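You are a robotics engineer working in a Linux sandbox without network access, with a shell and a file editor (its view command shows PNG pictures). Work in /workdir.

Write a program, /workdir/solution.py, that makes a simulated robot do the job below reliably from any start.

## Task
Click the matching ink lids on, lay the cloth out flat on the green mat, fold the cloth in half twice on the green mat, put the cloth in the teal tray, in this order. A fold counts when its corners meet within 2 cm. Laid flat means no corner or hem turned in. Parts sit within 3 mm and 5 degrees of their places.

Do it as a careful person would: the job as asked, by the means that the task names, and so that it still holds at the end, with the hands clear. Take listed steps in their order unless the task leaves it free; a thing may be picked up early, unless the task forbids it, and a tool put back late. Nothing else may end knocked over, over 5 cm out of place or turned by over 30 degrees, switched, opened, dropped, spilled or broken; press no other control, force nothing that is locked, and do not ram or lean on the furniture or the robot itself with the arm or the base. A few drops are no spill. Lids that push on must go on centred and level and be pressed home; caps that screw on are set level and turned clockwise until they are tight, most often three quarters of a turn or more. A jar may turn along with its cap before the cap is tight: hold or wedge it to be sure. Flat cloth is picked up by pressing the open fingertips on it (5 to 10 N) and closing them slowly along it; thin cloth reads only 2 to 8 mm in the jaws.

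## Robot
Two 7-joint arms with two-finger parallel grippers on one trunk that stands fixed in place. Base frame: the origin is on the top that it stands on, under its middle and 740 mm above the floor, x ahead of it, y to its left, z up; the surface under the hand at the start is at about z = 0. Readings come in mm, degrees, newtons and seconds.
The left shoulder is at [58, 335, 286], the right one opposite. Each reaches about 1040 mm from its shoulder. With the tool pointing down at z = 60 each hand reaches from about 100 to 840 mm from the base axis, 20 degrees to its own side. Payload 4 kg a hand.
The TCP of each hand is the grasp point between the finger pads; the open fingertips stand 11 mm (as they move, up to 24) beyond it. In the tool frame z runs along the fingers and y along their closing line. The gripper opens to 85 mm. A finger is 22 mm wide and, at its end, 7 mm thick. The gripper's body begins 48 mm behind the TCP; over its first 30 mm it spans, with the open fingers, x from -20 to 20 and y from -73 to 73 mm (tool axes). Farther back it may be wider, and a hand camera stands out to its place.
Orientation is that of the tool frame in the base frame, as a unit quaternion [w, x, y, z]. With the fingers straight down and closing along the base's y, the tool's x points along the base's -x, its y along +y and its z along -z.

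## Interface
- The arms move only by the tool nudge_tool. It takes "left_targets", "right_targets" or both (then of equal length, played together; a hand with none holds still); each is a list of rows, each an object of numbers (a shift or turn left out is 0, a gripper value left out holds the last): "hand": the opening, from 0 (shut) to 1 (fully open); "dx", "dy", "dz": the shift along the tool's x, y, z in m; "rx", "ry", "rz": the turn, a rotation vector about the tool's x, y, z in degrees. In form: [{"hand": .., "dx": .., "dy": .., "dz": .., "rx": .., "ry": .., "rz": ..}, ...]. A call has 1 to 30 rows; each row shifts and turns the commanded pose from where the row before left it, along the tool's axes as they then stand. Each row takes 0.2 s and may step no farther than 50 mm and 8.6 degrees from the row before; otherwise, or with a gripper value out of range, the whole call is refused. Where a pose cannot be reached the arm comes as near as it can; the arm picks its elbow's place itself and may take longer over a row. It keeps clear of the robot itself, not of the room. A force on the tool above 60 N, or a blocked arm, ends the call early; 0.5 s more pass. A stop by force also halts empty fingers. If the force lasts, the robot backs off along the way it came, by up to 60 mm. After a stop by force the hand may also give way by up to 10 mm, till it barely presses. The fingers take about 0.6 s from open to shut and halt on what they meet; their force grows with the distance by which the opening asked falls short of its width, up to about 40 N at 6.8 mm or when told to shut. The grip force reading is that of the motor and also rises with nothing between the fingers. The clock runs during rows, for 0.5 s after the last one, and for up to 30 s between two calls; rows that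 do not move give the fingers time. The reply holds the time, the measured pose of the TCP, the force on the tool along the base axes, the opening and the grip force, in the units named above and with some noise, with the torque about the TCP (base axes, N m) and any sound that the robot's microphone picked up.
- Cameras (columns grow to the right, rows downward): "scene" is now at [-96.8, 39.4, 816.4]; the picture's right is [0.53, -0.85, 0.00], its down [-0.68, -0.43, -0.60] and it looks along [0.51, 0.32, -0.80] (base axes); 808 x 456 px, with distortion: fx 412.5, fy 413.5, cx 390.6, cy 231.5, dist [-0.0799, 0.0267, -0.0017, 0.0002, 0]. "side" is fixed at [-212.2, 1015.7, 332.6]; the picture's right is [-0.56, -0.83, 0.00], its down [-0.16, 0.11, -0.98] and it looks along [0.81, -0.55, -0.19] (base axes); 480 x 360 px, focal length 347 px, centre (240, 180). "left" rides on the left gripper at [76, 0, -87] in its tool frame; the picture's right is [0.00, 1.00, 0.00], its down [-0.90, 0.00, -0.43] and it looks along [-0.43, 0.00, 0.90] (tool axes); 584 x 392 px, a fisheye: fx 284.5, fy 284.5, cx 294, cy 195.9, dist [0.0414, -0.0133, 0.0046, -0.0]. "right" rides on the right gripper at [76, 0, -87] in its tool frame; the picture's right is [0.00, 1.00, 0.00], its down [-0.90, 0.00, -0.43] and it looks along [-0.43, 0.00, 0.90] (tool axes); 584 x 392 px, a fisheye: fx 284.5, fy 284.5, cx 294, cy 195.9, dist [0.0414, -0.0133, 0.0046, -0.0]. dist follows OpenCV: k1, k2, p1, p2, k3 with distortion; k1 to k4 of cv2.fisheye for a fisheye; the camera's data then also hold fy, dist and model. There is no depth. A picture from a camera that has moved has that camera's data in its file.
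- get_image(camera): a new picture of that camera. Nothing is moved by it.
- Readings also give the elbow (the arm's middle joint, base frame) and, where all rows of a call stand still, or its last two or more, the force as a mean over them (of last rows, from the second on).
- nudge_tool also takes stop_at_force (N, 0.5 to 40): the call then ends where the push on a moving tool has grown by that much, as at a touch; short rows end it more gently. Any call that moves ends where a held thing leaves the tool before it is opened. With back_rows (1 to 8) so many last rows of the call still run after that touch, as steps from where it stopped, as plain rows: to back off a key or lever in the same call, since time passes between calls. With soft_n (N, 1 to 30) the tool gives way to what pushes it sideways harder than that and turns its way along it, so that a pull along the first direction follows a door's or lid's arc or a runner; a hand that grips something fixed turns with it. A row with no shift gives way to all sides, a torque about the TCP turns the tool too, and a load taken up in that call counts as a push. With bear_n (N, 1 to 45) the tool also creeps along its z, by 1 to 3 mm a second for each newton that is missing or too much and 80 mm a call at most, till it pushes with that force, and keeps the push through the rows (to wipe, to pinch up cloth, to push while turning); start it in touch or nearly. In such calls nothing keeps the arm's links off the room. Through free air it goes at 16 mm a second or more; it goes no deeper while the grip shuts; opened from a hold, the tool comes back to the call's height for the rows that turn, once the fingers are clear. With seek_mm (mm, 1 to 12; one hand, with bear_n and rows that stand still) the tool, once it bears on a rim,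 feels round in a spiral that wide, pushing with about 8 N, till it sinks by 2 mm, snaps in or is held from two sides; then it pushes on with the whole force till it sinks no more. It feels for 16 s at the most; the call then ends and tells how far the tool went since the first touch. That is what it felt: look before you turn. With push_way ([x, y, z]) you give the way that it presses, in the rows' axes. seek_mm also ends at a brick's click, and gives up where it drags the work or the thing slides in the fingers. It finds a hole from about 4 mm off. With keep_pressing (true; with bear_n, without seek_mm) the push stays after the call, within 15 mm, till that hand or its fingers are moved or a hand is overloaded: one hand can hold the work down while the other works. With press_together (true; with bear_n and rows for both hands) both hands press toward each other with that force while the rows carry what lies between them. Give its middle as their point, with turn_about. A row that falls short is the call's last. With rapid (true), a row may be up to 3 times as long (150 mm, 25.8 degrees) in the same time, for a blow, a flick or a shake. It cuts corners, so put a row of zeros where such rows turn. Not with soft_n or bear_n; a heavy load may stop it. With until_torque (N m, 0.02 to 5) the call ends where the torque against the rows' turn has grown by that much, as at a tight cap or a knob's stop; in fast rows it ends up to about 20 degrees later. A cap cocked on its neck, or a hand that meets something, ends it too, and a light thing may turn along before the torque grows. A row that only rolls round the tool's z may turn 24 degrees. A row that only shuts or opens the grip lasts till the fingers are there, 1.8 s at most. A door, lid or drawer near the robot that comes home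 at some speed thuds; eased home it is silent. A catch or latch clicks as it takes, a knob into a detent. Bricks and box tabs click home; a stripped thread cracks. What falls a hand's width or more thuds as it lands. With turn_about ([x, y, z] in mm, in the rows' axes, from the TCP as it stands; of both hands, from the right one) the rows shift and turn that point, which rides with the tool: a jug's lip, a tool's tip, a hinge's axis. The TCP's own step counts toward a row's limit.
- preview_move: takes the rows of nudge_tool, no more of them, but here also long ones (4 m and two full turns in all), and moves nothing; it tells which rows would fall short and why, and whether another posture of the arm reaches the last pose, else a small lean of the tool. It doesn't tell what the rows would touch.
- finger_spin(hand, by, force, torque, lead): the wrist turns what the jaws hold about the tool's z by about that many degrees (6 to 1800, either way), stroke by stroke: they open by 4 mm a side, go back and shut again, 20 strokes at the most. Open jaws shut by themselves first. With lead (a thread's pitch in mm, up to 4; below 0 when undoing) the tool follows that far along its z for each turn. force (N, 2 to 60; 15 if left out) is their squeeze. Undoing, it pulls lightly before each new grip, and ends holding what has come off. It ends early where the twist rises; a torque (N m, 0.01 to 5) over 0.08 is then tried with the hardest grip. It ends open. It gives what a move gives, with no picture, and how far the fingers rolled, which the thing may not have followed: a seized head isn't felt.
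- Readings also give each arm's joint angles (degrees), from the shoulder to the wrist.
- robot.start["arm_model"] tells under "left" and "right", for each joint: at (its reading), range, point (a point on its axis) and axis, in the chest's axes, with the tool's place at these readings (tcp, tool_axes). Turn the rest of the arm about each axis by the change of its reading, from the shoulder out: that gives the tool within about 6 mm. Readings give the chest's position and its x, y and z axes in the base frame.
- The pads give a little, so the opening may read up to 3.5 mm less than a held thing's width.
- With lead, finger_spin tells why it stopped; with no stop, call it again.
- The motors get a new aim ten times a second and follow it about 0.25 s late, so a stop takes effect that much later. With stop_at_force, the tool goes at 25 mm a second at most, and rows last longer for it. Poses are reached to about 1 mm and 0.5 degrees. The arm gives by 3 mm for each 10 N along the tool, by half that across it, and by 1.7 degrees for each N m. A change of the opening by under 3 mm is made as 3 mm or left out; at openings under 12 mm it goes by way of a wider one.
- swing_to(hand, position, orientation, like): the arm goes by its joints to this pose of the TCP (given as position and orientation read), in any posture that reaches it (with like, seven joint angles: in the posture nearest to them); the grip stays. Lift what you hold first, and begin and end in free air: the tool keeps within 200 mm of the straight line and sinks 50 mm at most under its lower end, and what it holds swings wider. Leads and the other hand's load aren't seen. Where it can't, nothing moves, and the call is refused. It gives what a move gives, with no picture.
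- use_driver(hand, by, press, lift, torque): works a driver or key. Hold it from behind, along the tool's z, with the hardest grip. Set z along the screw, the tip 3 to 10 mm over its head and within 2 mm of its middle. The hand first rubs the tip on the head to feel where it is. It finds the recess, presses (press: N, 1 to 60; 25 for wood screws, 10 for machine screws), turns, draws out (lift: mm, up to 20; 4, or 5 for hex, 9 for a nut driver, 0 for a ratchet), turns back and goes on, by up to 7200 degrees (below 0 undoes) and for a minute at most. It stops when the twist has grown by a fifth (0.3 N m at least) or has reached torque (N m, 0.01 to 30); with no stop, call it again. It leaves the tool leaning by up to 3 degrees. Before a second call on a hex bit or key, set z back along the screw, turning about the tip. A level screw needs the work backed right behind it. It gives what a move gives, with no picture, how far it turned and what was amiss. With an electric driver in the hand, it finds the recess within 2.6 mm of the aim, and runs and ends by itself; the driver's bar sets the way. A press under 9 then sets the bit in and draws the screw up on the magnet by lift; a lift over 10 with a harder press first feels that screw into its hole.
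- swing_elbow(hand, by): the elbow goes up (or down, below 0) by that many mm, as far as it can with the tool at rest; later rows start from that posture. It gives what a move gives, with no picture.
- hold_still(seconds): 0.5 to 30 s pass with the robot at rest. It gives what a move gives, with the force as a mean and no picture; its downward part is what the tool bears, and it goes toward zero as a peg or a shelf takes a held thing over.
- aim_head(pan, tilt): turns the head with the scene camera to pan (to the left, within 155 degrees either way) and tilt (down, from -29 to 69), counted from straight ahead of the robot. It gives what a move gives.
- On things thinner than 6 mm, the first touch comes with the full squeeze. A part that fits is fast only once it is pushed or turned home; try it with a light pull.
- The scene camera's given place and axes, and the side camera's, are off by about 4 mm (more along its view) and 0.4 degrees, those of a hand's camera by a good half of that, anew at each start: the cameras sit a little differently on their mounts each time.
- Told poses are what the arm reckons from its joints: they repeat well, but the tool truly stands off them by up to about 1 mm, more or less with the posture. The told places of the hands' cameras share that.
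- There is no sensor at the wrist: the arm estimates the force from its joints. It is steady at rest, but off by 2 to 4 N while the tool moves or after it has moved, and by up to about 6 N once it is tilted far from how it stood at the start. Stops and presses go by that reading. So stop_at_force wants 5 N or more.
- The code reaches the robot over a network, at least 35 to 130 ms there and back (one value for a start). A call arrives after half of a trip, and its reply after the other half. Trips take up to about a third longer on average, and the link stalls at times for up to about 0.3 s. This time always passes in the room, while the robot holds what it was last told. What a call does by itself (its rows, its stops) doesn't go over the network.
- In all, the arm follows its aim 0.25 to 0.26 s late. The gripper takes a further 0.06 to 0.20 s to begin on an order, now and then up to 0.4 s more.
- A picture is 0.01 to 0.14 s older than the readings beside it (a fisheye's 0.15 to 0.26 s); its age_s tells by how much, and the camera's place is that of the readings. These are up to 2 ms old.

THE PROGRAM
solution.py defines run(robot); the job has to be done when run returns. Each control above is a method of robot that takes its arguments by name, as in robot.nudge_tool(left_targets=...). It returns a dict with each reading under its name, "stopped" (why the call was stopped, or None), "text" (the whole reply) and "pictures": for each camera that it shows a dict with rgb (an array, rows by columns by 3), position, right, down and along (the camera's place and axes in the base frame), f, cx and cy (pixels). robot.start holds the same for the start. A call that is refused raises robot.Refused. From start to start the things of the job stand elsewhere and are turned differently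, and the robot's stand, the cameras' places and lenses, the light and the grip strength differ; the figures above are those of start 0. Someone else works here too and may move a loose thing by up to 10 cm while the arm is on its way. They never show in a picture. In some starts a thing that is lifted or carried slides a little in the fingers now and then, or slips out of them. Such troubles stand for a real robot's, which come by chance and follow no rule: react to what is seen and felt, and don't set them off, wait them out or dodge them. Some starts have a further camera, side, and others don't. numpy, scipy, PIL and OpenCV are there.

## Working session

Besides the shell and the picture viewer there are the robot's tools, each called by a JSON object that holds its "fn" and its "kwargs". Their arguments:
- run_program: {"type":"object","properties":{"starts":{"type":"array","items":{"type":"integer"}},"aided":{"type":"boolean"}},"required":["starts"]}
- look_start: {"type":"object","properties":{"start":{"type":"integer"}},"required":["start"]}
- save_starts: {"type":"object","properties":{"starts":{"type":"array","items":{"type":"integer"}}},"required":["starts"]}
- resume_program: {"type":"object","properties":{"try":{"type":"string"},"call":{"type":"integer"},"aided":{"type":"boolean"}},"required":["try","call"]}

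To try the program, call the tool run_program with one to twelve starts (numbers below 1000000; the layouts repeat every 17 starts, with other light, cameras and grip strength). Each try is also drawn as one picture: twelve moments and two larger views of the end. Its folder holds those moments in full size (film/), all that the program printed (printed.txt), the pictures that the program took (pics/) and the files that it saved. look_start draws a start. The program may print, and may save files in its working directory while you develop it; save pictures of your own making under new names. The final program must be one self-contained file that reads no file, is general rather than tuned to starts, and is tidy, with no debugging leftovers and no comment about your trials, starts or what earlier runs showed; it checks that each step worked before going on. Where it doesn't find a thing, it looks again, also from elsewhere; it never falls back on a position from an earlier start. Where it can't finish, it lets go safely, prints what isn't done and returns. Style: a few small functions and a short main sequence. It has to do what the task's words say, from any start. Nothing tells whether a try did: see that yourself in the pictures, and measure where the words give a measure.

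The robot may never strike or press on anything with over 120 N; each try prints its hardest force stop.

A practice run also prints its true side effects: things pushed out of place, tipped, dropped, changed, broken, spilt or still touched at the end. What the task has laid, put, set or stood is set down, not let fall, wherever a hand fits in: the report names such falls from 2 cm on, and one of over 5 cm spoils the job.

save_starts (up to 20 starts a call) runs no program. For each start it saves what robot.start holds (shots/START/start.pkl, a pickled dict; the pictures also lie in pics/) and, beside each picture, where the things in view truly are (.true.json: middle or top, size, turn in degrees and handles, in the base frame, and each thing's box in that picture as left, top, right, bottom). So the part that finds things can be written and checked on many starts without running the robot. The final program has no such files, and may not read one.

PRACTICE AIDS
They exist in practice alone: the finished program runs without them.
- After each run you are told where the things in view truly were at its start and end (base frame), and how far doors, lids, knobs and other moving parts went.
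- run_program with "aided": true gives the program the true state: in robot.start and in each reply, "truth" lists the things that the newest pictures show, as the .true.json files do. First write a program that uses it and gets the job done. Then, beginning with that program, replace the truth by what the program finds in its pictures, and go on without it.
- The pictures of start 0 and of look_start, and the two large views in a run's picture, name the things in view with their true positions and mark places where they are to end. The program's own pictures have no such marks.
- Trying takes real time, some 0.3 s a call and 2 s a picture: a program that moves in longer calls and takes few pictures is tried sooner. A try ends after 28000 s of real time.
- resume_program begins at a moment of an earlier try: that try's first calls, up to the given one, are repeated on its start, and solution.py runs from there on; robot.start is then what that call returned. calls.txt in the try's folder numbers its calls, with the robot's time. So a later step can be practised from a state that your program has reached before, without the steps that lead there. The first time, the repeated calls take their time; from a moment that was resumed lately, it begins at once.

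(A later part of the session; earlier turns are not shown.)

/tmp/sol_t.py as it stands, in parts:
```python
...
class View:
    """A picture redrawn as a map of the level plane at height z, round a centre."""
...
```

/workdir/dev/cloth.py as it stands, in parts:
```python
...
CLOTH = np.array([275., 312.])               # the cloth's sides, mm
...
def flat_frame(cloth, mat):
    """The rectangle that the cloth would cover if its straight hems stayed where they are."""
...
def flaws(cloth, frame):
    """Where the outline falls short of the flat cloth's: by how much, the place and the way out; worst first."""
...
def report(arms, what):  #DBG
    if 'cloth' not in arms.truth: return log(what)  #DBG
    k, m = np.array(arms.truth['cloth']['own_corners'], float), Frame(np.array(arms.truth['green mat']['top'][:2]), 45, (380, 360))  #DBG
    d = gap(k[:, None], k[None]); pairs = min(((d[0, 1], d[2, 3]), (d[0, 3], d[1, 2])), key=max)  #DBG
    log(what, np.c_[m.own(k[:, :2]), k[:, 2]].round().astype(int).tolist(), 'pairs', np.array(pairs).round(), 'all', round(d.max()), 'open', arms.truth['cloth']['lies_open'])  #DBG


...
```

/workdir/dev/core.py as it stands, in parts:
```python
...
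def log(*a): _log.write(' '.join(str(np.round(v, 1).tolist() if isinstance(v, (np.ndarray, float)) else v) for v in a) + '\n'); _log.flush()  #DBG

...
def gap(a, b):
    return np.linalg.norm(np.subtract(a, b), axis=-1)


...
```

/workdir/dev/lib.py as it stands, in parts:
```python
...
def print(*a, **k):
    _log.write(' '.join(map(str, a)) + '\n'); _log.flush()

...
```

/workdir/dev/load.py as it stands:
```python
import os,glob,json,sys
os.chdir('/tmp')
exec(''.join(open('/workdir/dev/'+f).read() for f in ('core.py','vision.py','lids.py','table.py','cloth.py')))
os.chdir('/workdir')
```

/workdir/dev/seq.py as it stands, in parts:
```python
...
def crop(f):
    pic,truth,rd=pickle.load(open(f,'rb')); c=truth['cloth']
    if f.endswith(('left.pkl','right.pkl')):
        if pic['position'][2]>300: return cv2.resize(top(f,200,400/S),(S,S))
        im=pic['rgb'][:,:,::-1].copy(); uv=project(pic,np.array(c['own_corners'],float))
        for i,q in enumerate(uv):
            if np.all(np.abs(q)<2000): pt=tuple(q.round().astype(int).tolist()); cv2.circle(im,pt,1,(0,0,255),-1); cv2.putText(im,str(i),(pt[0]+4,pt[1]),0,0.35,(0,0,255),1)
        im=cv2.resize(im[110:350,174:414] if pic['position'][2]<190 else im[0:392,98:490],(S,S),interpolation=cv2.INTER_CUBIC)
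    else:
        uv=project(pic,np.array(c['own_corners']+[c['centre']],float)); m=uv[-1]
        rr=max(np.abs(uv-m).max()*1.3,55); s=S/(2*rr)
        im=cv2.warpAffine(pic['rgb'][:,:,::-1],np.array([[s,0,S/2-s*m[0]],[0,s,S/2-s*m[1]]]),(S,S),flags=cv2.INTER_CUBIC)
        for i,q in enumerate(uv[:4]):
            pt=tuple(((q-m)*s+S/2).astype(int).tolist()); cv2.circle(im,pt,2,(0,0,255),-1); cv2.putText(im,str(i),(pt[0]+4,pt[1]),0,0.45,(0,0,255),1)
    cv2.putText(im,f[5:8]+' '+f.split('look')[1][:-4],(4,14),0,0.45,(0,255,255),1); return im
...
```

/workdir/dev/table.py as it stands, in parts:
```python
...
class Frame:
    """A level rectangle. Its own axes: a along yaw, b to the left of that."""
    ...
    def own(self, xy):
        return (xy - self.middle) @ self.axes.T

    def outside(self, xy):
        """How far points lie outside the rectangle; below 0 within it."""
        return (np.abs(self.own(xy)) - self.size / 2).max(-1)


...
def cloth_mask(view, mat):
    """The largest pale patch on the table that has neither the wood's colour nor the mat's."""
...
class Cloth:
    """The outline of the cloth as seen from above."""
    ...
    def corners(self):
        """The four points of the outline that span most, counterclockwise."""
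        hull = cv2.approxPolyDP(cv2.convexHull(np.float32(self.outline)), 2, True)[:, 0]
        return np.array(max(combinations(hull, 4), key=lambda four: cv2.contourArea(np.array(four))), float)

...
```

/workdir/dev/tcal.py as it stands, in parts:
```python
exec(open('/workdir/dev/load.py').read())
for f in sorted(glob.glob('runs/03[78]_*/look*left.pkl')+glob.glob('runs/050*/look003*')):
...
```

```bash
cd /workdir; python3 - <<'E'
import sys,pickle,cv2,numpy as np,glob,re,ast
sys.path.insert(0,'dev'); from top import top
ims=[]
for s in range(12):
    d=f'runs/082_start{s}'; ls=open(d+'/log.txt').read().split('\n')
    i=next(k for k,l in enumerate(ls) if l.startswith('PASS'))
    ends=ast.literal_eval(ls[i][ls[i].index('[['):])
    pics=[(k,int(m.group(1))) for k,l in enumerate(ls) for m in [re.match(r'\[(\d+)\] picture left',l)] if m]
    a=[n for k,n in pics if k<i][-1]; b=[n for k,n in pics if k>i][0]
    f=f'{d}/look{a:03d}_left.pkl'; t=pickle.load(open(f,'rb'))[1]; c=np.array(t['cloth']['centre'][:2]); m=np.array(t['green mat']['top'][:2])
    im=top(f,150,1.0); o=c-m; ca,cb=(o[0]+o[1])*.7071,(o[1]-o[0])*.7071
    for e in ends: cv2.circle(im,(int(150-(e[1]-cb)),int(150-(e[0]-ca))),6,(255,0,0),2)
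    ims+=[im,cv2.resize(top(f'{d}/look{b:03d}_left.pkl',200,1.0),(300,300))]
cv2.imwrite('/tmp/a.png',np.vstack([np.hstack(ims[i:i+6]) for i in range(0,24,6)]))
E
```

```text
(no output)
```

View /tmp/a.png

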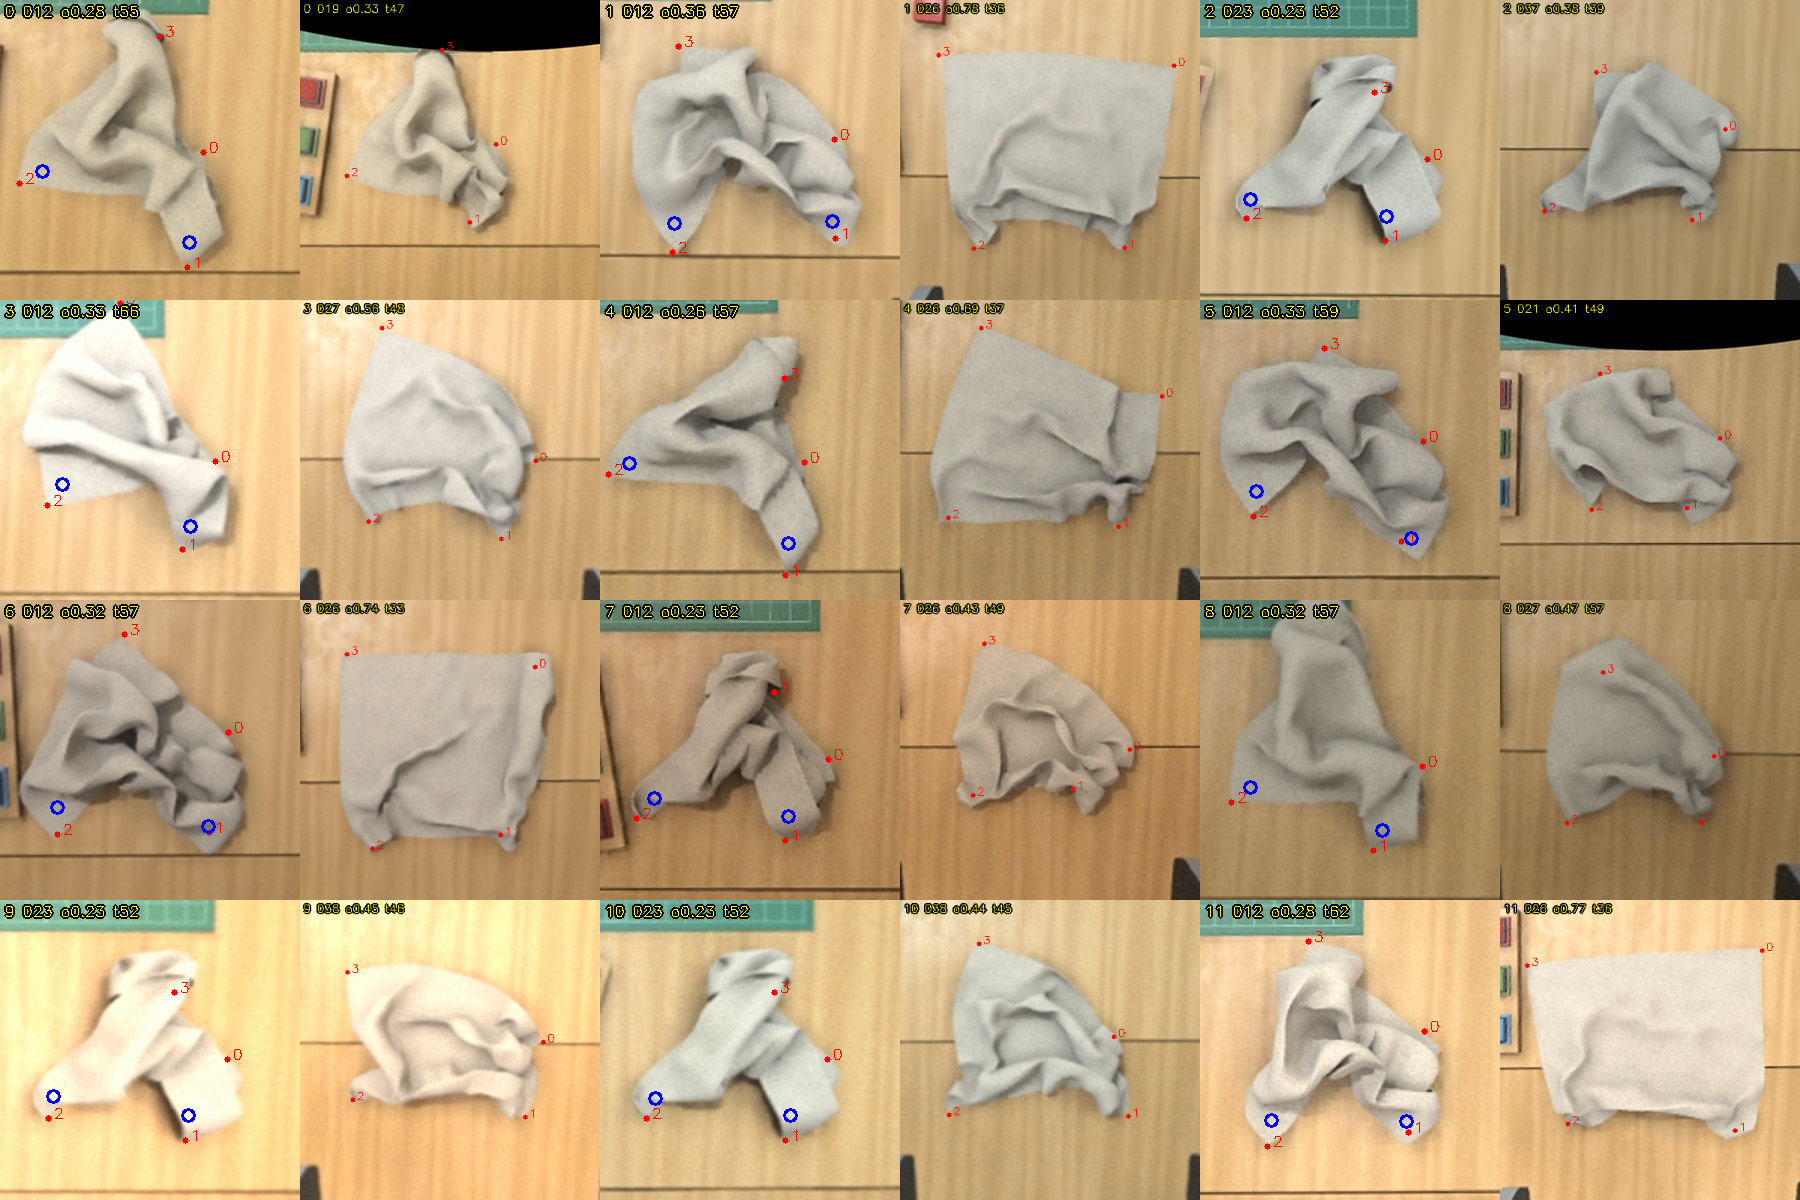

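```bash
cd /workdir; for s in 0 1 2 3 4 5 6 7 8 9 10 11; do echo "== $s"; grep -E -B5 "^SPAN" runs/082_start$s/log.txt | grep -E "^\[|SPAN" | sed -E 's/p=\[[^]]*\]//g; s/gf=[0-9.]+//g; s/t=[0-9.]+//; s/the force on the tool changed.*//; s/n=[0-9]+//g' | awk '/^SPAN/{print p2; print p1; print $0} {p2=p1; p1=$0}' | head -6 | cut -c1-150 | paste - - - | sed -E 's/ +/ /g'; done
```

```text
== 0
[26] r F=[-0.7, -1.9, -0.6] w=3.3 l F=[-0.2, -0.1, -0.5] w=2.2 	[27] r F=[-1.8, -1.2, 1.0] w=3.3 l F=[2.0, -1.8, 0.4] w=2.2 ["stopped in row 8 (right hand): 	SPAN 179.8
[41] r F=[-1.9, -2.2, -0.8] w=2.2 l F=[-1.3, -0.7, 0.8] w=3.0 	[42] r F=[1.5, 0.5, -0.3] w=2.2 l F=[-3.9, -2.2, 0.1] w=3.0 	SPAN 222.0
== 1
[17] r F=[2.3, 0.4, -0.3] w=2.8 l F=[-0.6, -2.6, -1.3] w=2.8 	[18] r F=[0.9, 1.9, 0.3] w=2.8 l F=[2.0, -4.2, 0.6] w=2.8 ["stopped in row 8 (right hand): 	SPAN 179.8
[31] r F=[3.2, -0.5, -1.1] w=2.3 l F=[0.3, -4.9, -2.7] w=2.3 	[32] r F=[3.1, -0.8, -0.4] w=2.3 l F=[0.4, -4.1, -3.3] w=2.3 	SPAN 222.0
== 2
[28] r F=[-0.6, -1.2, 0.8] w=4.4 l F=[1.4, -2.8, -1.1] w=3.7 	[29] r F=[-1.1, -0.6, 0.3] w=4.4 l F=[2.6, -2.3, 0.9] w=4.1 ["stopped in row 6 (right hand): 	SPAN 165.2
[42] r F=[1.6, -1.0, -0.1] w=11.6 l F=[-1.1, -1.5, -1.1] w=4.4 	[43] r F=[-3.1, 0.8, 1.0] w=11.6 l F=[2.8, -4.3, -0.5] w=4.4 	SPAN 230
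== 3
[17] r F=[1.5, 1.6, 1.0] w=3.6 l F=[0.0, -0.9, 1.3] w=2.4 	[18] r F=[-0.2, 2.7, 0.0] w=3.6 l F=[2.0, -4.0, 0.9] w=2.4 ["stopped in row 8 (left hand): 	SPAN 174.6
[32] r F=[2.1, 0.2, 1.0] w=2.7 l F=[-0.9, -0.6, 0.7] w=2.4 	[33] r F=[3.1, 3.0, 2.3] w=2.7 l F=[-2.2, -3.2, 0.9] w=2.4 ["stopped in row 4 (right hand): 	SPAN 171.2
== 4
[17] r F=[0.2, 0.5, -2.0] w=4.1 l F=[-1.4, 0.2, 1.0] w=1.9 	[18] r F=[-2.4, 3.2, -1.8] w=4.1 l F=[0.3, -1.9, 2.3] w=2.4 	SPAN 230
[31] r F=[0.0, 2.9, -1.5] w=3.1 l F=[-1.4, 3.0, 1.7] w=2.4 	[32] r F=[-0.4, 2.5, -1.4] w=3.1 l F=[-0.3, 3.7, 0.5] w=2.4 	SPAN 222.0
== 5
[56] r F=[-0.2, -1.3, -2.6] w=2.0 l F=[0.3, 0.7, 1.3] w=2.0 ['stops so far: 1, the hardest at 67 N']	[57] r F=[1.6, -1.3, -1.1] w=2.0 l F=[3.1, 0.1, 1.7] w=2.0 ['stops so far: 1, the hardest at 67 N']	SPAN 222.0
[72] r F=[3.5, -1.4, -4.4] w=3.6 l F=[0.0, 2.3, -0.9] w=2.6 ['stops so far: 1, the hardest at 67 N']	[73] r F=[3.6, -1.6, -4.2] w=3.6 l F=[0.1, 2.4, -1.0] w=2.6 ['stops so far: 1, the hardest at 67 N']	SPAN 222.0
== 6
[17] r F=[-0.2, 0.5, -1.5] w=3.3 l F=[-0.9, -0.7, 2.2] w=1.9 	[18] r F=[-3.9, 3.9, -2.0] w=3.3 l F=[1.4, -3.1, 1.1] w=2.2 ["stopped in row 8 (right hand): 	SPAN 184.9
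[31] r F=[-0.7, 1.7, -1.2] w=3.7 l F=[0.9, 1.3, 2.9] w=1.9 	[32] r F=[-0.7, 1.6, -1.3] w=3.7 l F=[1.2, 1.5, 3.0] w=1.9 	SPAN 222.0
== 7
[17] r F=[-1.9, -2.8, -2.3] w=6.0 l F=[-0.6, 0.6, 0.0] w=7.2 	[18] r F=[-0.2, 1.6, -2.9] w=6.0 l F=[1.4, -1.1, 1.3] w=7.2 ["stopped in row 6 (left hand): 	SPAN 163.7
[31] r F=[-1.7, -0.9, -2.2] w=4.4 l F=[1.0, -1.3, 1.6] w=2.8 	[32] r F=[0.6, 0.8, -1.1] w=4.4 l F=[-0.9, -1.9, 1.4] w=2.8 ["stopped in row 7 (left hand): 	SPAN 179.3
== 8
[17] r F=[0.2, -2.1, 0.3] w=3.5 l F=[0.0, 0.4, 0.0] w=2.0 	[18] r F=[-1.6, 0.9, -0.5] w=3.5 l F=[2.2, -0.5, 0.1] w=2.0 ["stopped in row 5 (left hand): 	SPAN 155.5
[32] r F=[0.4, -1.4, -0.2] w=3.5 l F=[1.0, 1.6, -0.5] w=2.3 	[33] r F=[0.0, -1.9, -0.9] w=3.1 l F=[-1.0, -0.9, 0.1] w=2.3 ["stopped in row 4 (left hand): 	SPAN 157.2
== 9
[28] r F=[2.6, -0.9, -1.9] w=3.9 l F=[0.7, -1.5, 1.3] w=2.7 	[29] r F=[-0.1, 1.5, -2.4] w=3.9 l F=[2.9, -0.9, 0.4] w=2.7 ["stopped in row 7 (right hand): 	SPAN 167.2
[43] r F=[4.0, -1.6, -1.7] w=6.3 l F=[0.3, -0.9, -1.2] w=2.4 	[44] r F=[0.9, -0.4, -2.2] w=0.0 l F=[-0.1, -1.7, 1.5] w=2.4 ['stopped in row 7 (right hand): the held thing left the tool; the commanded pose 	SPAN 197.3
== 10
[28] r F=[-2.5, -0.4, 1.0] w=5.3 l F=[-0.4, 0.3, -0.2] w=10.9 	[29] r F=[-4.1, 0.8, 1.1] w=5.3 l F=[1.3, -1.4, 1.6] w=2.7 ["stopped in row 8 (left hand): 	SPAN 178.6
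[43] r F=[-1.8, -0.7, 3.2] w=11.6 l F=[0.4, 0.1, 1.3] w=9.2 	[44] r F=[0.0, -1.9, -0.4] w=11.6 l F=[0.2, -0.9, 0.3] w=9.2 	SPAN 222.0
== 11
[17] r F=[-1.6, 2.1, 0.2] w=2.0 l F=[2.4, 1.3, -0.1] w=3.2 	[18] r F=[-2.4, 3.8, -1.0] w=2.0 l F=[3.6, -2.4, -0.6] w=3.2 ["stopped in row 8 (left hand): 	SPAN 188.4
[41] r F=[0.6, 0.9, 0.2] w=2.0 l F=[0.6, -2.0, 1.6] w=3.2 	[42] r F=[1.2, 1.1, 1.8] w=2.0 l F=[0.2, -0.6, 1.6] w=3.2 	SPAN 222.0
```

```bash
cd /workdir; cat > /tmp/t.py <<'E'
exec(open('/workdir/dev/load.py').read())
import pickle,glob,re,sys
log=lambda *a:None
rows=[]
for f in sorted(glob.glob('runs/082_*/look*left.pkl')+glob.glob('runs/09[23]_*/look*left.pkl')):
    pic,truth,rd=pickle.load(open(f,'rb')); c=truth.get('cloth')
    if not c or c['lies_open']<0.97 or pic['position'][2]<400: continue
    mat=Frame(np.array(truth['green mat']['top'][:2]),45,(380,360))
    view=View(pic,np.array(c['centre'][:2]),300,4,1.5); m=cloth_mask(view,mat)
    if m is None: continue
    cl=Cloth(view,m)
    if not cl.whole or mat.outside(cl.outline).max()>15: continue
    k=np.array(c['own_corners'],float); D=gap(k[:,None],k[None])
    t=np.array([275-D[0,1],275-D[2,3],317-D[1,2],317-D[0,3],420-D[0,2],420-D[1,3]])
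    fr=flat_frame(cl,mat); fl=flaws(cl,fr)
    cor=max(x[0] for x in fl if np.abs(fr.own(fr.middle+x[2])).max()<0.9); side=max(x[0] for x in fl if np.abs(fr.own(fr.middle+x[2])).max()>0.9)
    q=cl.corners(); sides=gap(q,np.roll(q,1,0)); short=min((np.tile(s,2)-sides).max() for s in (CLOTH,CLOTH[::-1]))
    bent=max(abs(cv2.pointPolygonTest(np.float32(q),tuple(map(float,xy)),True)) for xy in cl.outline[::3])
    worst=-fr.outside(cl.outline).min()
    rows.append((t.max(),f[5:-9].replace('_start','/').replace('/look','/'),c['lies_open'],c['top_z'],k[:,2].max(),cor,side,worst,short,bent,cl.area/CLOTH.prod()*100,min(map(cl.squareness,q))*100))
print('truthshort name open top cz | corner side inmost short bent area sq')
for r in sorted(rows): print(f'{r[0]:.0f} {r[1]} {r[2]} {r[3]:.0f} {r[4]:.0f} |',*[f'{x:.0f}' for x in r[5:]])
E
python3 /tmp/t.py | column -c 200
```

```text
bash: column: command not found
Exception ignored on flushing sys.stdout:
BrokenPipeError: [Errno 32] Broken pipe
```

```bash
cd /workdir; ls; ls dev; cat dev/build.sh; wc -l dev/*.py | tail -40; python3 /tmp/t.py | paste - -
```

```text
__pycache__
dev
pics
runs
shots
solution.py
start0
build.sh
cloth.py
cloth_037.py
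cloth_038.py
cloth_057.py
cloth_085.py
colstat.py
core.py
crop.py
e1.py
e2.py
e3.py
e4.py
e5.py
e6.py
e7.py
e8.py
e8b.py
e9.py
fake.py
geo.py
grid.py
hand.py
held.py
last.sh
lastlooks.sh
lib.py
lids.py
load.py
m1.py
m2.py
padgeo.py
seq.py
sheet.py
showmask.py
stage.py
story.py
table.py
tcal.py
tips.py
tlid.py
tmask.py
top.py
trim.py
ttable.py
tv.py
vision.py
w1.py
w2.py
w3.py
w4.py
w5.py
w6.py
w7.py
w8.py
w9.py
x0.py
x1.py
x10.py
x11.py
x2.py
x3.py
x4.py
x5.py
x6.py
x7.py
x8.py
x9.py
y1.py
y2.py
y3.py
y4.py
y5.py
y6.py
y7.py
y8.py
y9.py
z1.py
z2.py
z3.py
z4.py
z5.py
z6.py
z7.py
z8.py
z9.py
zc.py
zoom.py
cd /workdir; cat dev/core.py dev/vision.py dev/lids.py dev/table.py dev/cloth.py "$@" > solution.py; python3 -m py_compile solution.py && wc -l solution.py
    33 dev/w3.py
    37 dev/w4.py
    54 dev/w5.py
    34 dev/w6.py
    20 dev/w7.py
    12 dev/w8.py
    22 dev/w9.py
    21 dev/x0.py
    39 dev/x1.py
    93 dev/x10.py
   101 dev/x11.py
    49 dev/x2.py
    42 dev/x3.py
    16 dev/x4.py
    54 dev/x5.py
    43 dev/x6.py
    80 dev/x7.py
    80 dev/x8.py
   103 dev/x9.py
    19 dev/y1.py
    15 dev/y2.py
    20 dev/y3.py
    67 dev/y4.py
    15 dev/y5.py
    47 dev/y6.py
    52 dev/y7.py
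    43 dev/y8.py
    36 dev/y9.py
    28 dev/z1.py
    29 dev/z2.py
    44 dev/z3.py
    46 dev/z4.py
    34 dev/z5.py
    46 dev/z6.py
    35 dev/z7.py
    25 dev/z8.py
    35 dev/z9.py
    15 dev/zc.py
    19 dev/zoom.py
  5472 total
truthshort name open top cz | corner side inmost short bent area sq	2 082/0/086 1.0 9 5 | -0 0 2 4 6 102 92
5 082/1/077 1.0 11 9 | 2 0 4 6 5 101 94	7 082/11/157 1.0 14 9 | 3 -0 4 8 6 102 92
8 082/4/052 1.0 9 4 | 3 1 5 5 8 101 92	10 082/7/108 0.99 13 10 | 4 1 6 10 8 101 91
11 082/10/120 0.99 19 12 | 6 -0 7 11 7 102 91	11 082/0/078 0.99 11 5 | 4 2 6 7 7 101 90
11 082/0/080 0.99 11 5 | 5 3 6 7 7 101 90	12 082/8/156 1.0 17 16 | 2 -1 4 8 11 103 93
12 082/2/089 0.99 17 16 | 3 1 6 7 6 101 95	15 082/8/086 0.99 18 17 | 4 -1 5 7 14 103 90
15 082/8/088 0.99 18 17 | 4 -1 5 7 14 103 90	15 082/9/135 1.0 19 19 | 8 -2 11 17 16 103 85
16 082/9/141 1.0 19 19 | 0 -2 3 9 9 105 91	17 082/10/093 0.99 16 7 | 9 1 10 15 9 99 90
20 082/8/136 0.98 15 15 | 6 2 8 15 8 100 94	20 082/8/116 0.98 16 12 | 10 4 13 17 8 100 91
22 082/11/105 0.98 8 3 | 10 0 10 20 20 101 79	23 082/11/099 0.99 8 3 | 10 1 10 19 20 101 79
23 082/8/130 0.97 14 14 | 5 5 13 19 10 100 92	28 082/11/137 1.0 11 11 | 11 -0 11 19 20 101 79
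28 082/11/131 1.0 11 11 | 11 -0 11 22 20 101 80	30 092/3/021 1.0 18 15 | 9 2 11 19 14 101 86
33 082/11/125 0.99 12 12 | 13 1 12 18 17 101 78	39 082/3/195 1.0 14 8 | 16 6 15 28 15 98 81
40 082/3/189 1.0 14 8 | 17 3 14 28 24 99 75	43 082/3/183 0.99 17 11 | 21 0 17 27 20 100 72
46 082/6/073 1.0 9 8 | 17 1 13 26 26 102 74	48 082/6/067 1.0 12 8 | 20 -2 16 34 35 104 70
49 082/11/066 0.98 17 3 | 14 2 13 33 19 98 80	63 082/1/056 0.98 14 3 | 15 7 14 20 14 96 82
69 082/6/053 1.0 10 8 | 29 -3 22 35 39 103 74	74 082/6/047 0.97 11 8 | 34 -1 27 37 46 102 70
77 082/3/163 0.99 18 15 | 20 1 18 30 23 99 80	81 082/3/157 0.98 18 15 | 23 3 25 28 20 98 83
```

```bash
cd /workdir; cat dev/core.py dev/table.py
```

```text
import pickle  #DBG
import time  #DBG
from itertools import combinations, product

import cv2
import numpy as np
from scipy import ndimage, optimize
from scipy.spatial.transform import Rotation

_log = open('log.txt', 'w')  #DBG
def log(*a): _log.write(' '.join(str(np.round(v, 1).tolist() if isinstance(v, (np.ndarray, float)) else v) for v in a) + '\n'); _log.flush()  #DBG

L, R = 'left', 'right'
SHOULDER = {L: np.array([58., 335., 286.]), R: np.array([58., -335., 286.])}
WRIST_BACK = 310            # from the TCP to the wrist, mm
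UPPER_ARM, FOREARM = 420, 314
REACH = (256, 720)          # usable distance of the wrist from the shoulder, mm
FINGERTIP = 24              # how far the shut fingertips stand beyond the TCP, mm


class Trouble(Exception):
    """A step did not go as it should."""


# ---------------------------------------------------------------- geometry

def unit(v):
    return np.asarray(v, float) / np.linalg.norm(v)


def way(degrees):
    return np.array([np.cos(np.radians(degrees)), np.sin(np.radians(degrees))])


def heading(v):
    return np.degrees(np.arctan2(v[1], v[0]))


def wrap(angle, period=360):
    return (angle + period / 2) % period - period / 2


def gap(a, b):
    return np.linalg.norm(np.subtract(a, b), axis=-1)


def attitude(yaw, tilt, roll=0.0):
    """Fingers down with the camera on the side yaw; tilt leans the fingertips to that side, roll to its left."""
    return Rotation.from_euler('ZYX', [yaw, -tilt, 180 + roll], degrees=True)


def pose(xy, z, yaw, tilt=0.0, roll=0.0, beyond=FINGERTIP):
    """The pose (x, y, z, yaw, tilt, roll) whose point so far beyond the TCP lies at xy, z."""
    tcp = np.array([*xy, z]) - attitude(yaw, tilt, roll).apply([0, 0, beyond])
    return np.array([*tcp, yaw, tilt, roll])


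def wrist(hand, p):
    """Where the wrist is in pose p, seen from the shoulder."""
    return p[:3] - attitude(*p[3:]).apply([0, 0, WRIST_BACK]) - SHOULDER[hand]


def elbow_circle(w):
    """The middle of the circle on which the elbow lies for a wrist at w, and the way to its top."""
    along = (w @ w + UPPER_ARM ** 2 - FOREARM ** 2) / (2 * w @ w) * w
    return along, unit([0, 0, 1] - w[2] * w / (w @ w)) * np.sqrt(max(UPPER_ARM ** 2 - along @ along, 1))


def reaches(hand, p):
    """Whether the arm can take pose p with its elbow up and its wrist not bent too far."""
    w = wrist(hand, p)
    bend = unit(w - sum(elbow_circle(w))) @ attitude(*p[3:]).apply([0, 0, 1])
    return REACH[0] <= np.linalg.norm(w) <= REACH[1] and abs(wrap(p[3] - heading(w))) < 135 and bend > -0.2


def unwound(hand, p):
    """The same pose, its yaw counted so that the last joint stays within its range."""
    outward = heading(wrist(hand, p))
    return np.array([*p[:3], outward + wrap(p[3] - outward), *p[4:]])


def kept_in_reach(hand, p):
    """Pose p, shifted level towards or away from the shoulder if the arm can't get there."""
    w = wrist(hand, p)
    span = np.clip(np.linalg.norm(w), REACH[0] - 2, REACH[1] + 6)
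    level = unit(w[:2]) * np.sqrt(max(span ** 2 - w[2] ** 2, 1))
    return p + np.r_[level - w[:2], 0, 0, 0, 0]


def row(a, b, opening):
    """The row of nudge_tool that leads from pose a to pose b."""
    back = attitude(*a[3:]).inv()
    values = [*back.apply((b - a)[:3]) / 1000, *(back * attitude(*b[3:])).as_rotvec(degrees=True)]
    step = dict(zip(('dx', 'dy', 'dz', 'rx', 'ry', 'rz'), map(float, values)))
    return step if opening is None else {**step, 'hand': float(opening) / 85}


# ---------------------------------------------------------------- the arms

class Arms:
    """The robot, with the poses that its hands were last told to take."""

    def __init__(self, robot):
        self.robot = robot
        self.reading = robot.start
        self.aim = {hand: self.pose(hand) for hand in SHOULDER}
        self.heard = ''
        self.n = 0  #DBG
        self.truth = {t['name']: t for t in robot.start.get('truth', [])}  #DBG
        self.rng = np.random.default_rng(int(abs(robot.start['left_position'][0] * 1000 + robot.start['right_position'][2] * 10 + robot.start['left_position'][1] * 77)))  #DBG

    def pose(self, hand):
        w, x, y, z = self.reading[hand + '_orientation']
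        yaw, pitch, roll = Rotation.from_quat([x, y, z, w]).as_euler('ZYX', degrees=True)
        return unwound(hand, np.array([*self.reading[hand + '_position'], yaw, -pitch, wrap(roll - 180)]))

    def tip(self, hand):
        p = self.pose(hand)
        return p[:3] + attitude(*p[3:]).apply([0, 0, FINGERTIP])

    def opening(self, hand):
        return self.reading[hand + '_grip_width']

    def look(self, camera):
        reply = self.robot.get_image(camera=camera)  #DBG
        self.n += 1  #DBG
        self.truth.update({t['name']: t for t in reply.get('truth', [])})  #DBG
        c = self.truth.get('cloth', {})  #DBG
        log(f'[{self.n}] picture {camera}', c.get('own_corners'), c.get('lies_open'), c.get('top_z'))  #DBG
        pickle.dump((reply['pictures'][camera], self.truth, {k: v for k, v in self.reading.items() if k not in ('pictures', 'truth', 'arm_model')}), open(f'look{self.n:03d}_{camera}.pkl', 'wb'))  #DBG
        return reply['pictures'][camera]  #DBG
        return self.robot.get_image(camera=camera)['pictures'][camera]

    def nudge(self, rows, **options):
        self.reading = self.robot.nudge_tool(**{hand + '_targets': rows[hand] for hand in rows}, **options)
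        self.heard += ''.join(line for line in self.reading['text'].splitlines() if line.startswith('heard'))
        self.n += 1  #DBG
        r = self.reading  #DBG
        log(f"[{self.n}] t={r['time_s']}", *[f"{h[0]} n={len(rows[h])} p={np.round(self.pose(h), 1).tolist()} F={r[h + '_force']} w={r[h + '_grip_width']} gf={r[h + '_finger_force']}" for h in rows], [l[:170] for l in r['text'].split('\n') if not l.startswith(('left_', 'right_', 'left joints', 'right joints', 'time_s', 'chest', 'head'))] or '')  #DBG

    def move(self, *stages, step=45.0, **options):
        """Pass through the stages, each {hand: pose or (pose, opening)}; true if the hands arrived."""
        rows = {hand: [] for hand in stages[0]}
        for stage in stages:
            goals = {hand: goal if isinstance(goal, tuple) else (goal, None) for hand, goal in stage.items()}
            for poses in self._path({hand: unwound(hand, p) for hand, (p, _) in goals.items()}, step):
                for hand, p in poses.items():
                    rows[hand].append(row(self.aim[hand], p, goals[hand][1]))
                    self.aim[hand] = p
        for first in range(0, len(rows[hand]), 30):
            self.nudge({hand: rows[hand][first:first + 30] for hand in rows}, **options)
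            if self.reading['stopped']:
                break
        astray = [hand for hand in rows if self.reading['stopped'] or self._astray(hand)]
        for hand in astray:
            log('   resync', hand, self.pose(hand) - self.aim[hand])  #DBG
            self.aim[hand] = self.pose(hand)
        return not astray

    def go(self, hand, *goals, **options):
        return self.move(*({hand: goal} for goal in goals), **options)

    def halted(self, *stages, **options):
        """Move; true if something stopped the move."""
        self.move(*stages, **options)
        return bool(self.reading['stopped'])

    def insist(self, *stages, **options):
        """Move, and go on to the last stage if the move ended only because the cloth left a hand."""
        arrived = self.move(*stages, **options)
        for _ in range(2):
            if not arrived and 'left the tool' in (self.reading['stopped'] or ''):
                arrived = self.move(stages[-1], **options)
        return arrived

    def ease(self, hand):
        """Take the push off a hand that bears on something, leaving it where it is."""
        push = max(self.reading[hand + '_force'][2] - 3, 0)
        self.aim[hand] = self.pose(hand) - [0, 0, 0.3 * push, 0, 0, 0]
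        self.go(hand, self.pose(hand))
        self.aim[hand] = self.pose(hand)

    def raise_elbows(self):
        """Bring back up an elbow that has swung out sideways, where it could meet the room."""
        for hand in SHOULDER:
            middle, top = elbow_circle(wrist(hand, self.pose(hand)))
            elbow = self.reading[hand + '_elbow'] - SHOULDER[hand] - middle
            if unit(elbow) @ unit(top) < 0.9:
                self.reading = self.robot.swing_elbow(hand=hand, by=float(max(top[2] - elbow[2], 10)))
                self.n += 1  #DBG
                log(f'[{self.n}] ELBOW', hand, elbow, top, self.reading[hand + '_elbow'] - SHOULDER[hand] - middle, self.reading[hand + '_joint angles'], self.reading['text'][-300:].replace('\n', ' '))  #DBG

    def _astray(self, hand):
        give = 3 + 1.5 * max(np.linalg.norm(self.reading[hand + '_force']) - 1, 0)
        return np.abs(self.pose(hand) - self.aim[hand]).max() > give

    def _path(self, goals, step):
        """Evenly spaced poses from the present aims to the goals, none too far from the one before."""
        for count in range(1, 400):
            path = [{hand: kept_in_reach(hand, self.aim[hand] + (goal - self.aim[hand]) * t)
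                     for hand, goal in goals.items()} for t in np.linspace(0, 1, count + 1)[1:]]
            moves = np.diff([[self.aim[hand] for hand in goals]] + [list(p.values()) for p in path], axis=0)
            if np.linalg.norm(moves[..., :3], axis=-1).max() <= step and np.linalg.norm(moves[..., 3:], axis=-1).max() <= 8:
                return path
        raise Trouble('no way to that pose')


# ---------------------------------------------------------------- mat, tray and cloth in pictures

class Frame:
    """A level rectangle. Its own axes: a along yaw, b to the left of that."""

    def __init__(self, middle, yaw, size):
        self.middle, self.yaw, self.size = np.asarray(middle, float), yaw, np.asarray(size, float)
        self.axes = np.array([way(yaw), way(yaw + 90)])

    @classmethod
    def round(cls, points, yaw):
        """The smallest rectangle round the points, its first axis within 45 degrees of yaw."""
        yaw += wrap(cv2.minAreaRect(np.float32(points))[2] - yaw, 90)
        own = points @ np.array([way(yaw), way(yaw + 90)]).T
        low, high = own.min(0), own.max(0)
        return cls((low + high) / 2 @ np.array([way(yaw), way(yaw + 90)]), yaw, high - low)

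    def at(self, a, b):
        return self.middle + np.array([a, b]) @ self.axes

    def own(self, xy):
        return (xy - self.middle) @ self.axes.T

    def outside(self, xy):
        """How far points lie outside the rectangle; below 0 within it."""
        return (np.abs(self.own(xy)) - self.size / 2).max(-1)


def green_thing(picture, near, z, sides):
    """The green or teal rectangle with sides in that range whose top is at height z, or None."""
    view = View(picture, near, 450, z, 2.0)
    green = view.seen & (view.redness < -0.1) & (view.blueness > 1.3 * view.redness)
    for least in (21, 3):
        for part in view.blobs(view.tidied(green, 5, least), 3e3, 2e5):
            frame = Frame.round(view.xy[part], heading(view.xy[part].mean(0)))
            if sides[0] < frame.size.min() and frame.size.max() < sides[1]:
                log('   green', frame.middle, frame.yaw, frame.size)  #DBG
                return frame


def cloth_mask(view, mat):
    """The largest pale patch on the table that has neither the wood's colour nor the mat's."""
    a, b = np.moveaxis(mat.own(view.xy), 2, 0)
    table = view.seen & (b < mat.size[1] / 2 + 20) & (b > -400) & (a < 440)
    chroma = np.dstack([view.redness, view.blueness])
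    wood = np.median(chroma[table & view.coloured('wood')], 0)
    green = table & (view.redness < -0.15)
    green = np.median(chroma[green], 0) if green.sum() > 500 else wood - (0.6, -0.2)
    pale = table & (view.blueness > 0.6 * wood[1]) & (view.redness > 0.4 * green[0]) & (view.redness < wood[0] + 0.1)
    core = view.blobs(view.tidied(pale & (view.blueness < 0.15), 1, 25), 3000, 2e5)
    if not core:
        return None
    off = gap(chroma, np.median(chroma[core[0]], 0))
    mask = table & (off < np.minimum(0.6 * gap(chroma, wood), gap(chroma, green))) & (off < 0.3)
    labels, _ = ndimage.label(ndimage.binary_fill_holes(view.tidied(view.tidied(mask, 1, 5), 5, 9)))
    mask = labels == np.bincount(labels[core[0] & (labels > 0)], minlength=2).argmax()
    beyond = mat.outside(view.xy)
    return mask & (beyond < -4) if (mask & (beyond > 0)).sum() * view.grain ** 2 < 600 else mask


class Cloth:
    """The outline of the cloth as seen from above."""

    def __init__(self, view, mask):
        self.view, self.mask = view, mask
        line = max(cv2.findContours(mask.astype(np.uint8), cv2.RETR_EXTERNAL, cv2.CHAIN_APPROX_NONE)[0], key=len)[:, 0]
        self.outline = view.xy[line[:, 1], line[:, 0]]
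        self.middle, self.area = view.xy[mask].mean(0), mask.sum() * view.grain ** 2
        self.whole = not (ndimage.binary_dilation(mask, iterations=3) & ~ndimage.binary_erosion(view.seen)).any()

    def within(self, tip, depth):
        """The place on the cloth so far in from a tip of its outline."""
        near = self.view.xy[self.mask & (gap(self.view.xy, tip) < 45)]
        return tip + depth * unit(near.mean(0) - tip)

    def squareness(self, tip):
        """How well the outline at a tip matches a square corner, from 0 to 1."""
        inward = heading(self.within(tip, 1) - tip)
        rays = self.view.xy - (tip - 3 * way(inward))
        near = np.linalg.norm(rays, axis=2) < 70
        wedge = (rays @ way(inward - 45) > 0) & (rays @ way(inward + 45) > 0)
        return (near & wedge & self.mask).sum() / (near & (wedge | self.mask)).sum()

    def corners(self):
        """The four points of the outline that span most, counterclockwise."""
        hull = cv2.approxPolyDP(cv2.convexHull(np.float32(self.outline)), 2, True)[:, 0]
        return np.array(max(combinations(hull, 4), key=lambda four: cv2.contourArea(np.array(four))), float)

    def horns(self):
        """The two tips on either side of the deepest bay of the outline."""
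        ends = np.sort(cv2.convexHull(np.float32(self.outline), returnPoints=False)[:, 0])
        stretches = [self.outline.take(range(i, j + 1), 0, mode='wrap') for i, j in zip(ends, [*ends[1:], ends[0] + len(self.outline)])]
        depth = lambda s: np.abs((s - s[0]) @ way(heading(s[-1] - s[0]) + 90)).max()
        bay = max(stretches, key=lambda s: depth(s) + min(gap(s[0], s[-1]) - 130, 0))
        return bay[[0, -1]]
```

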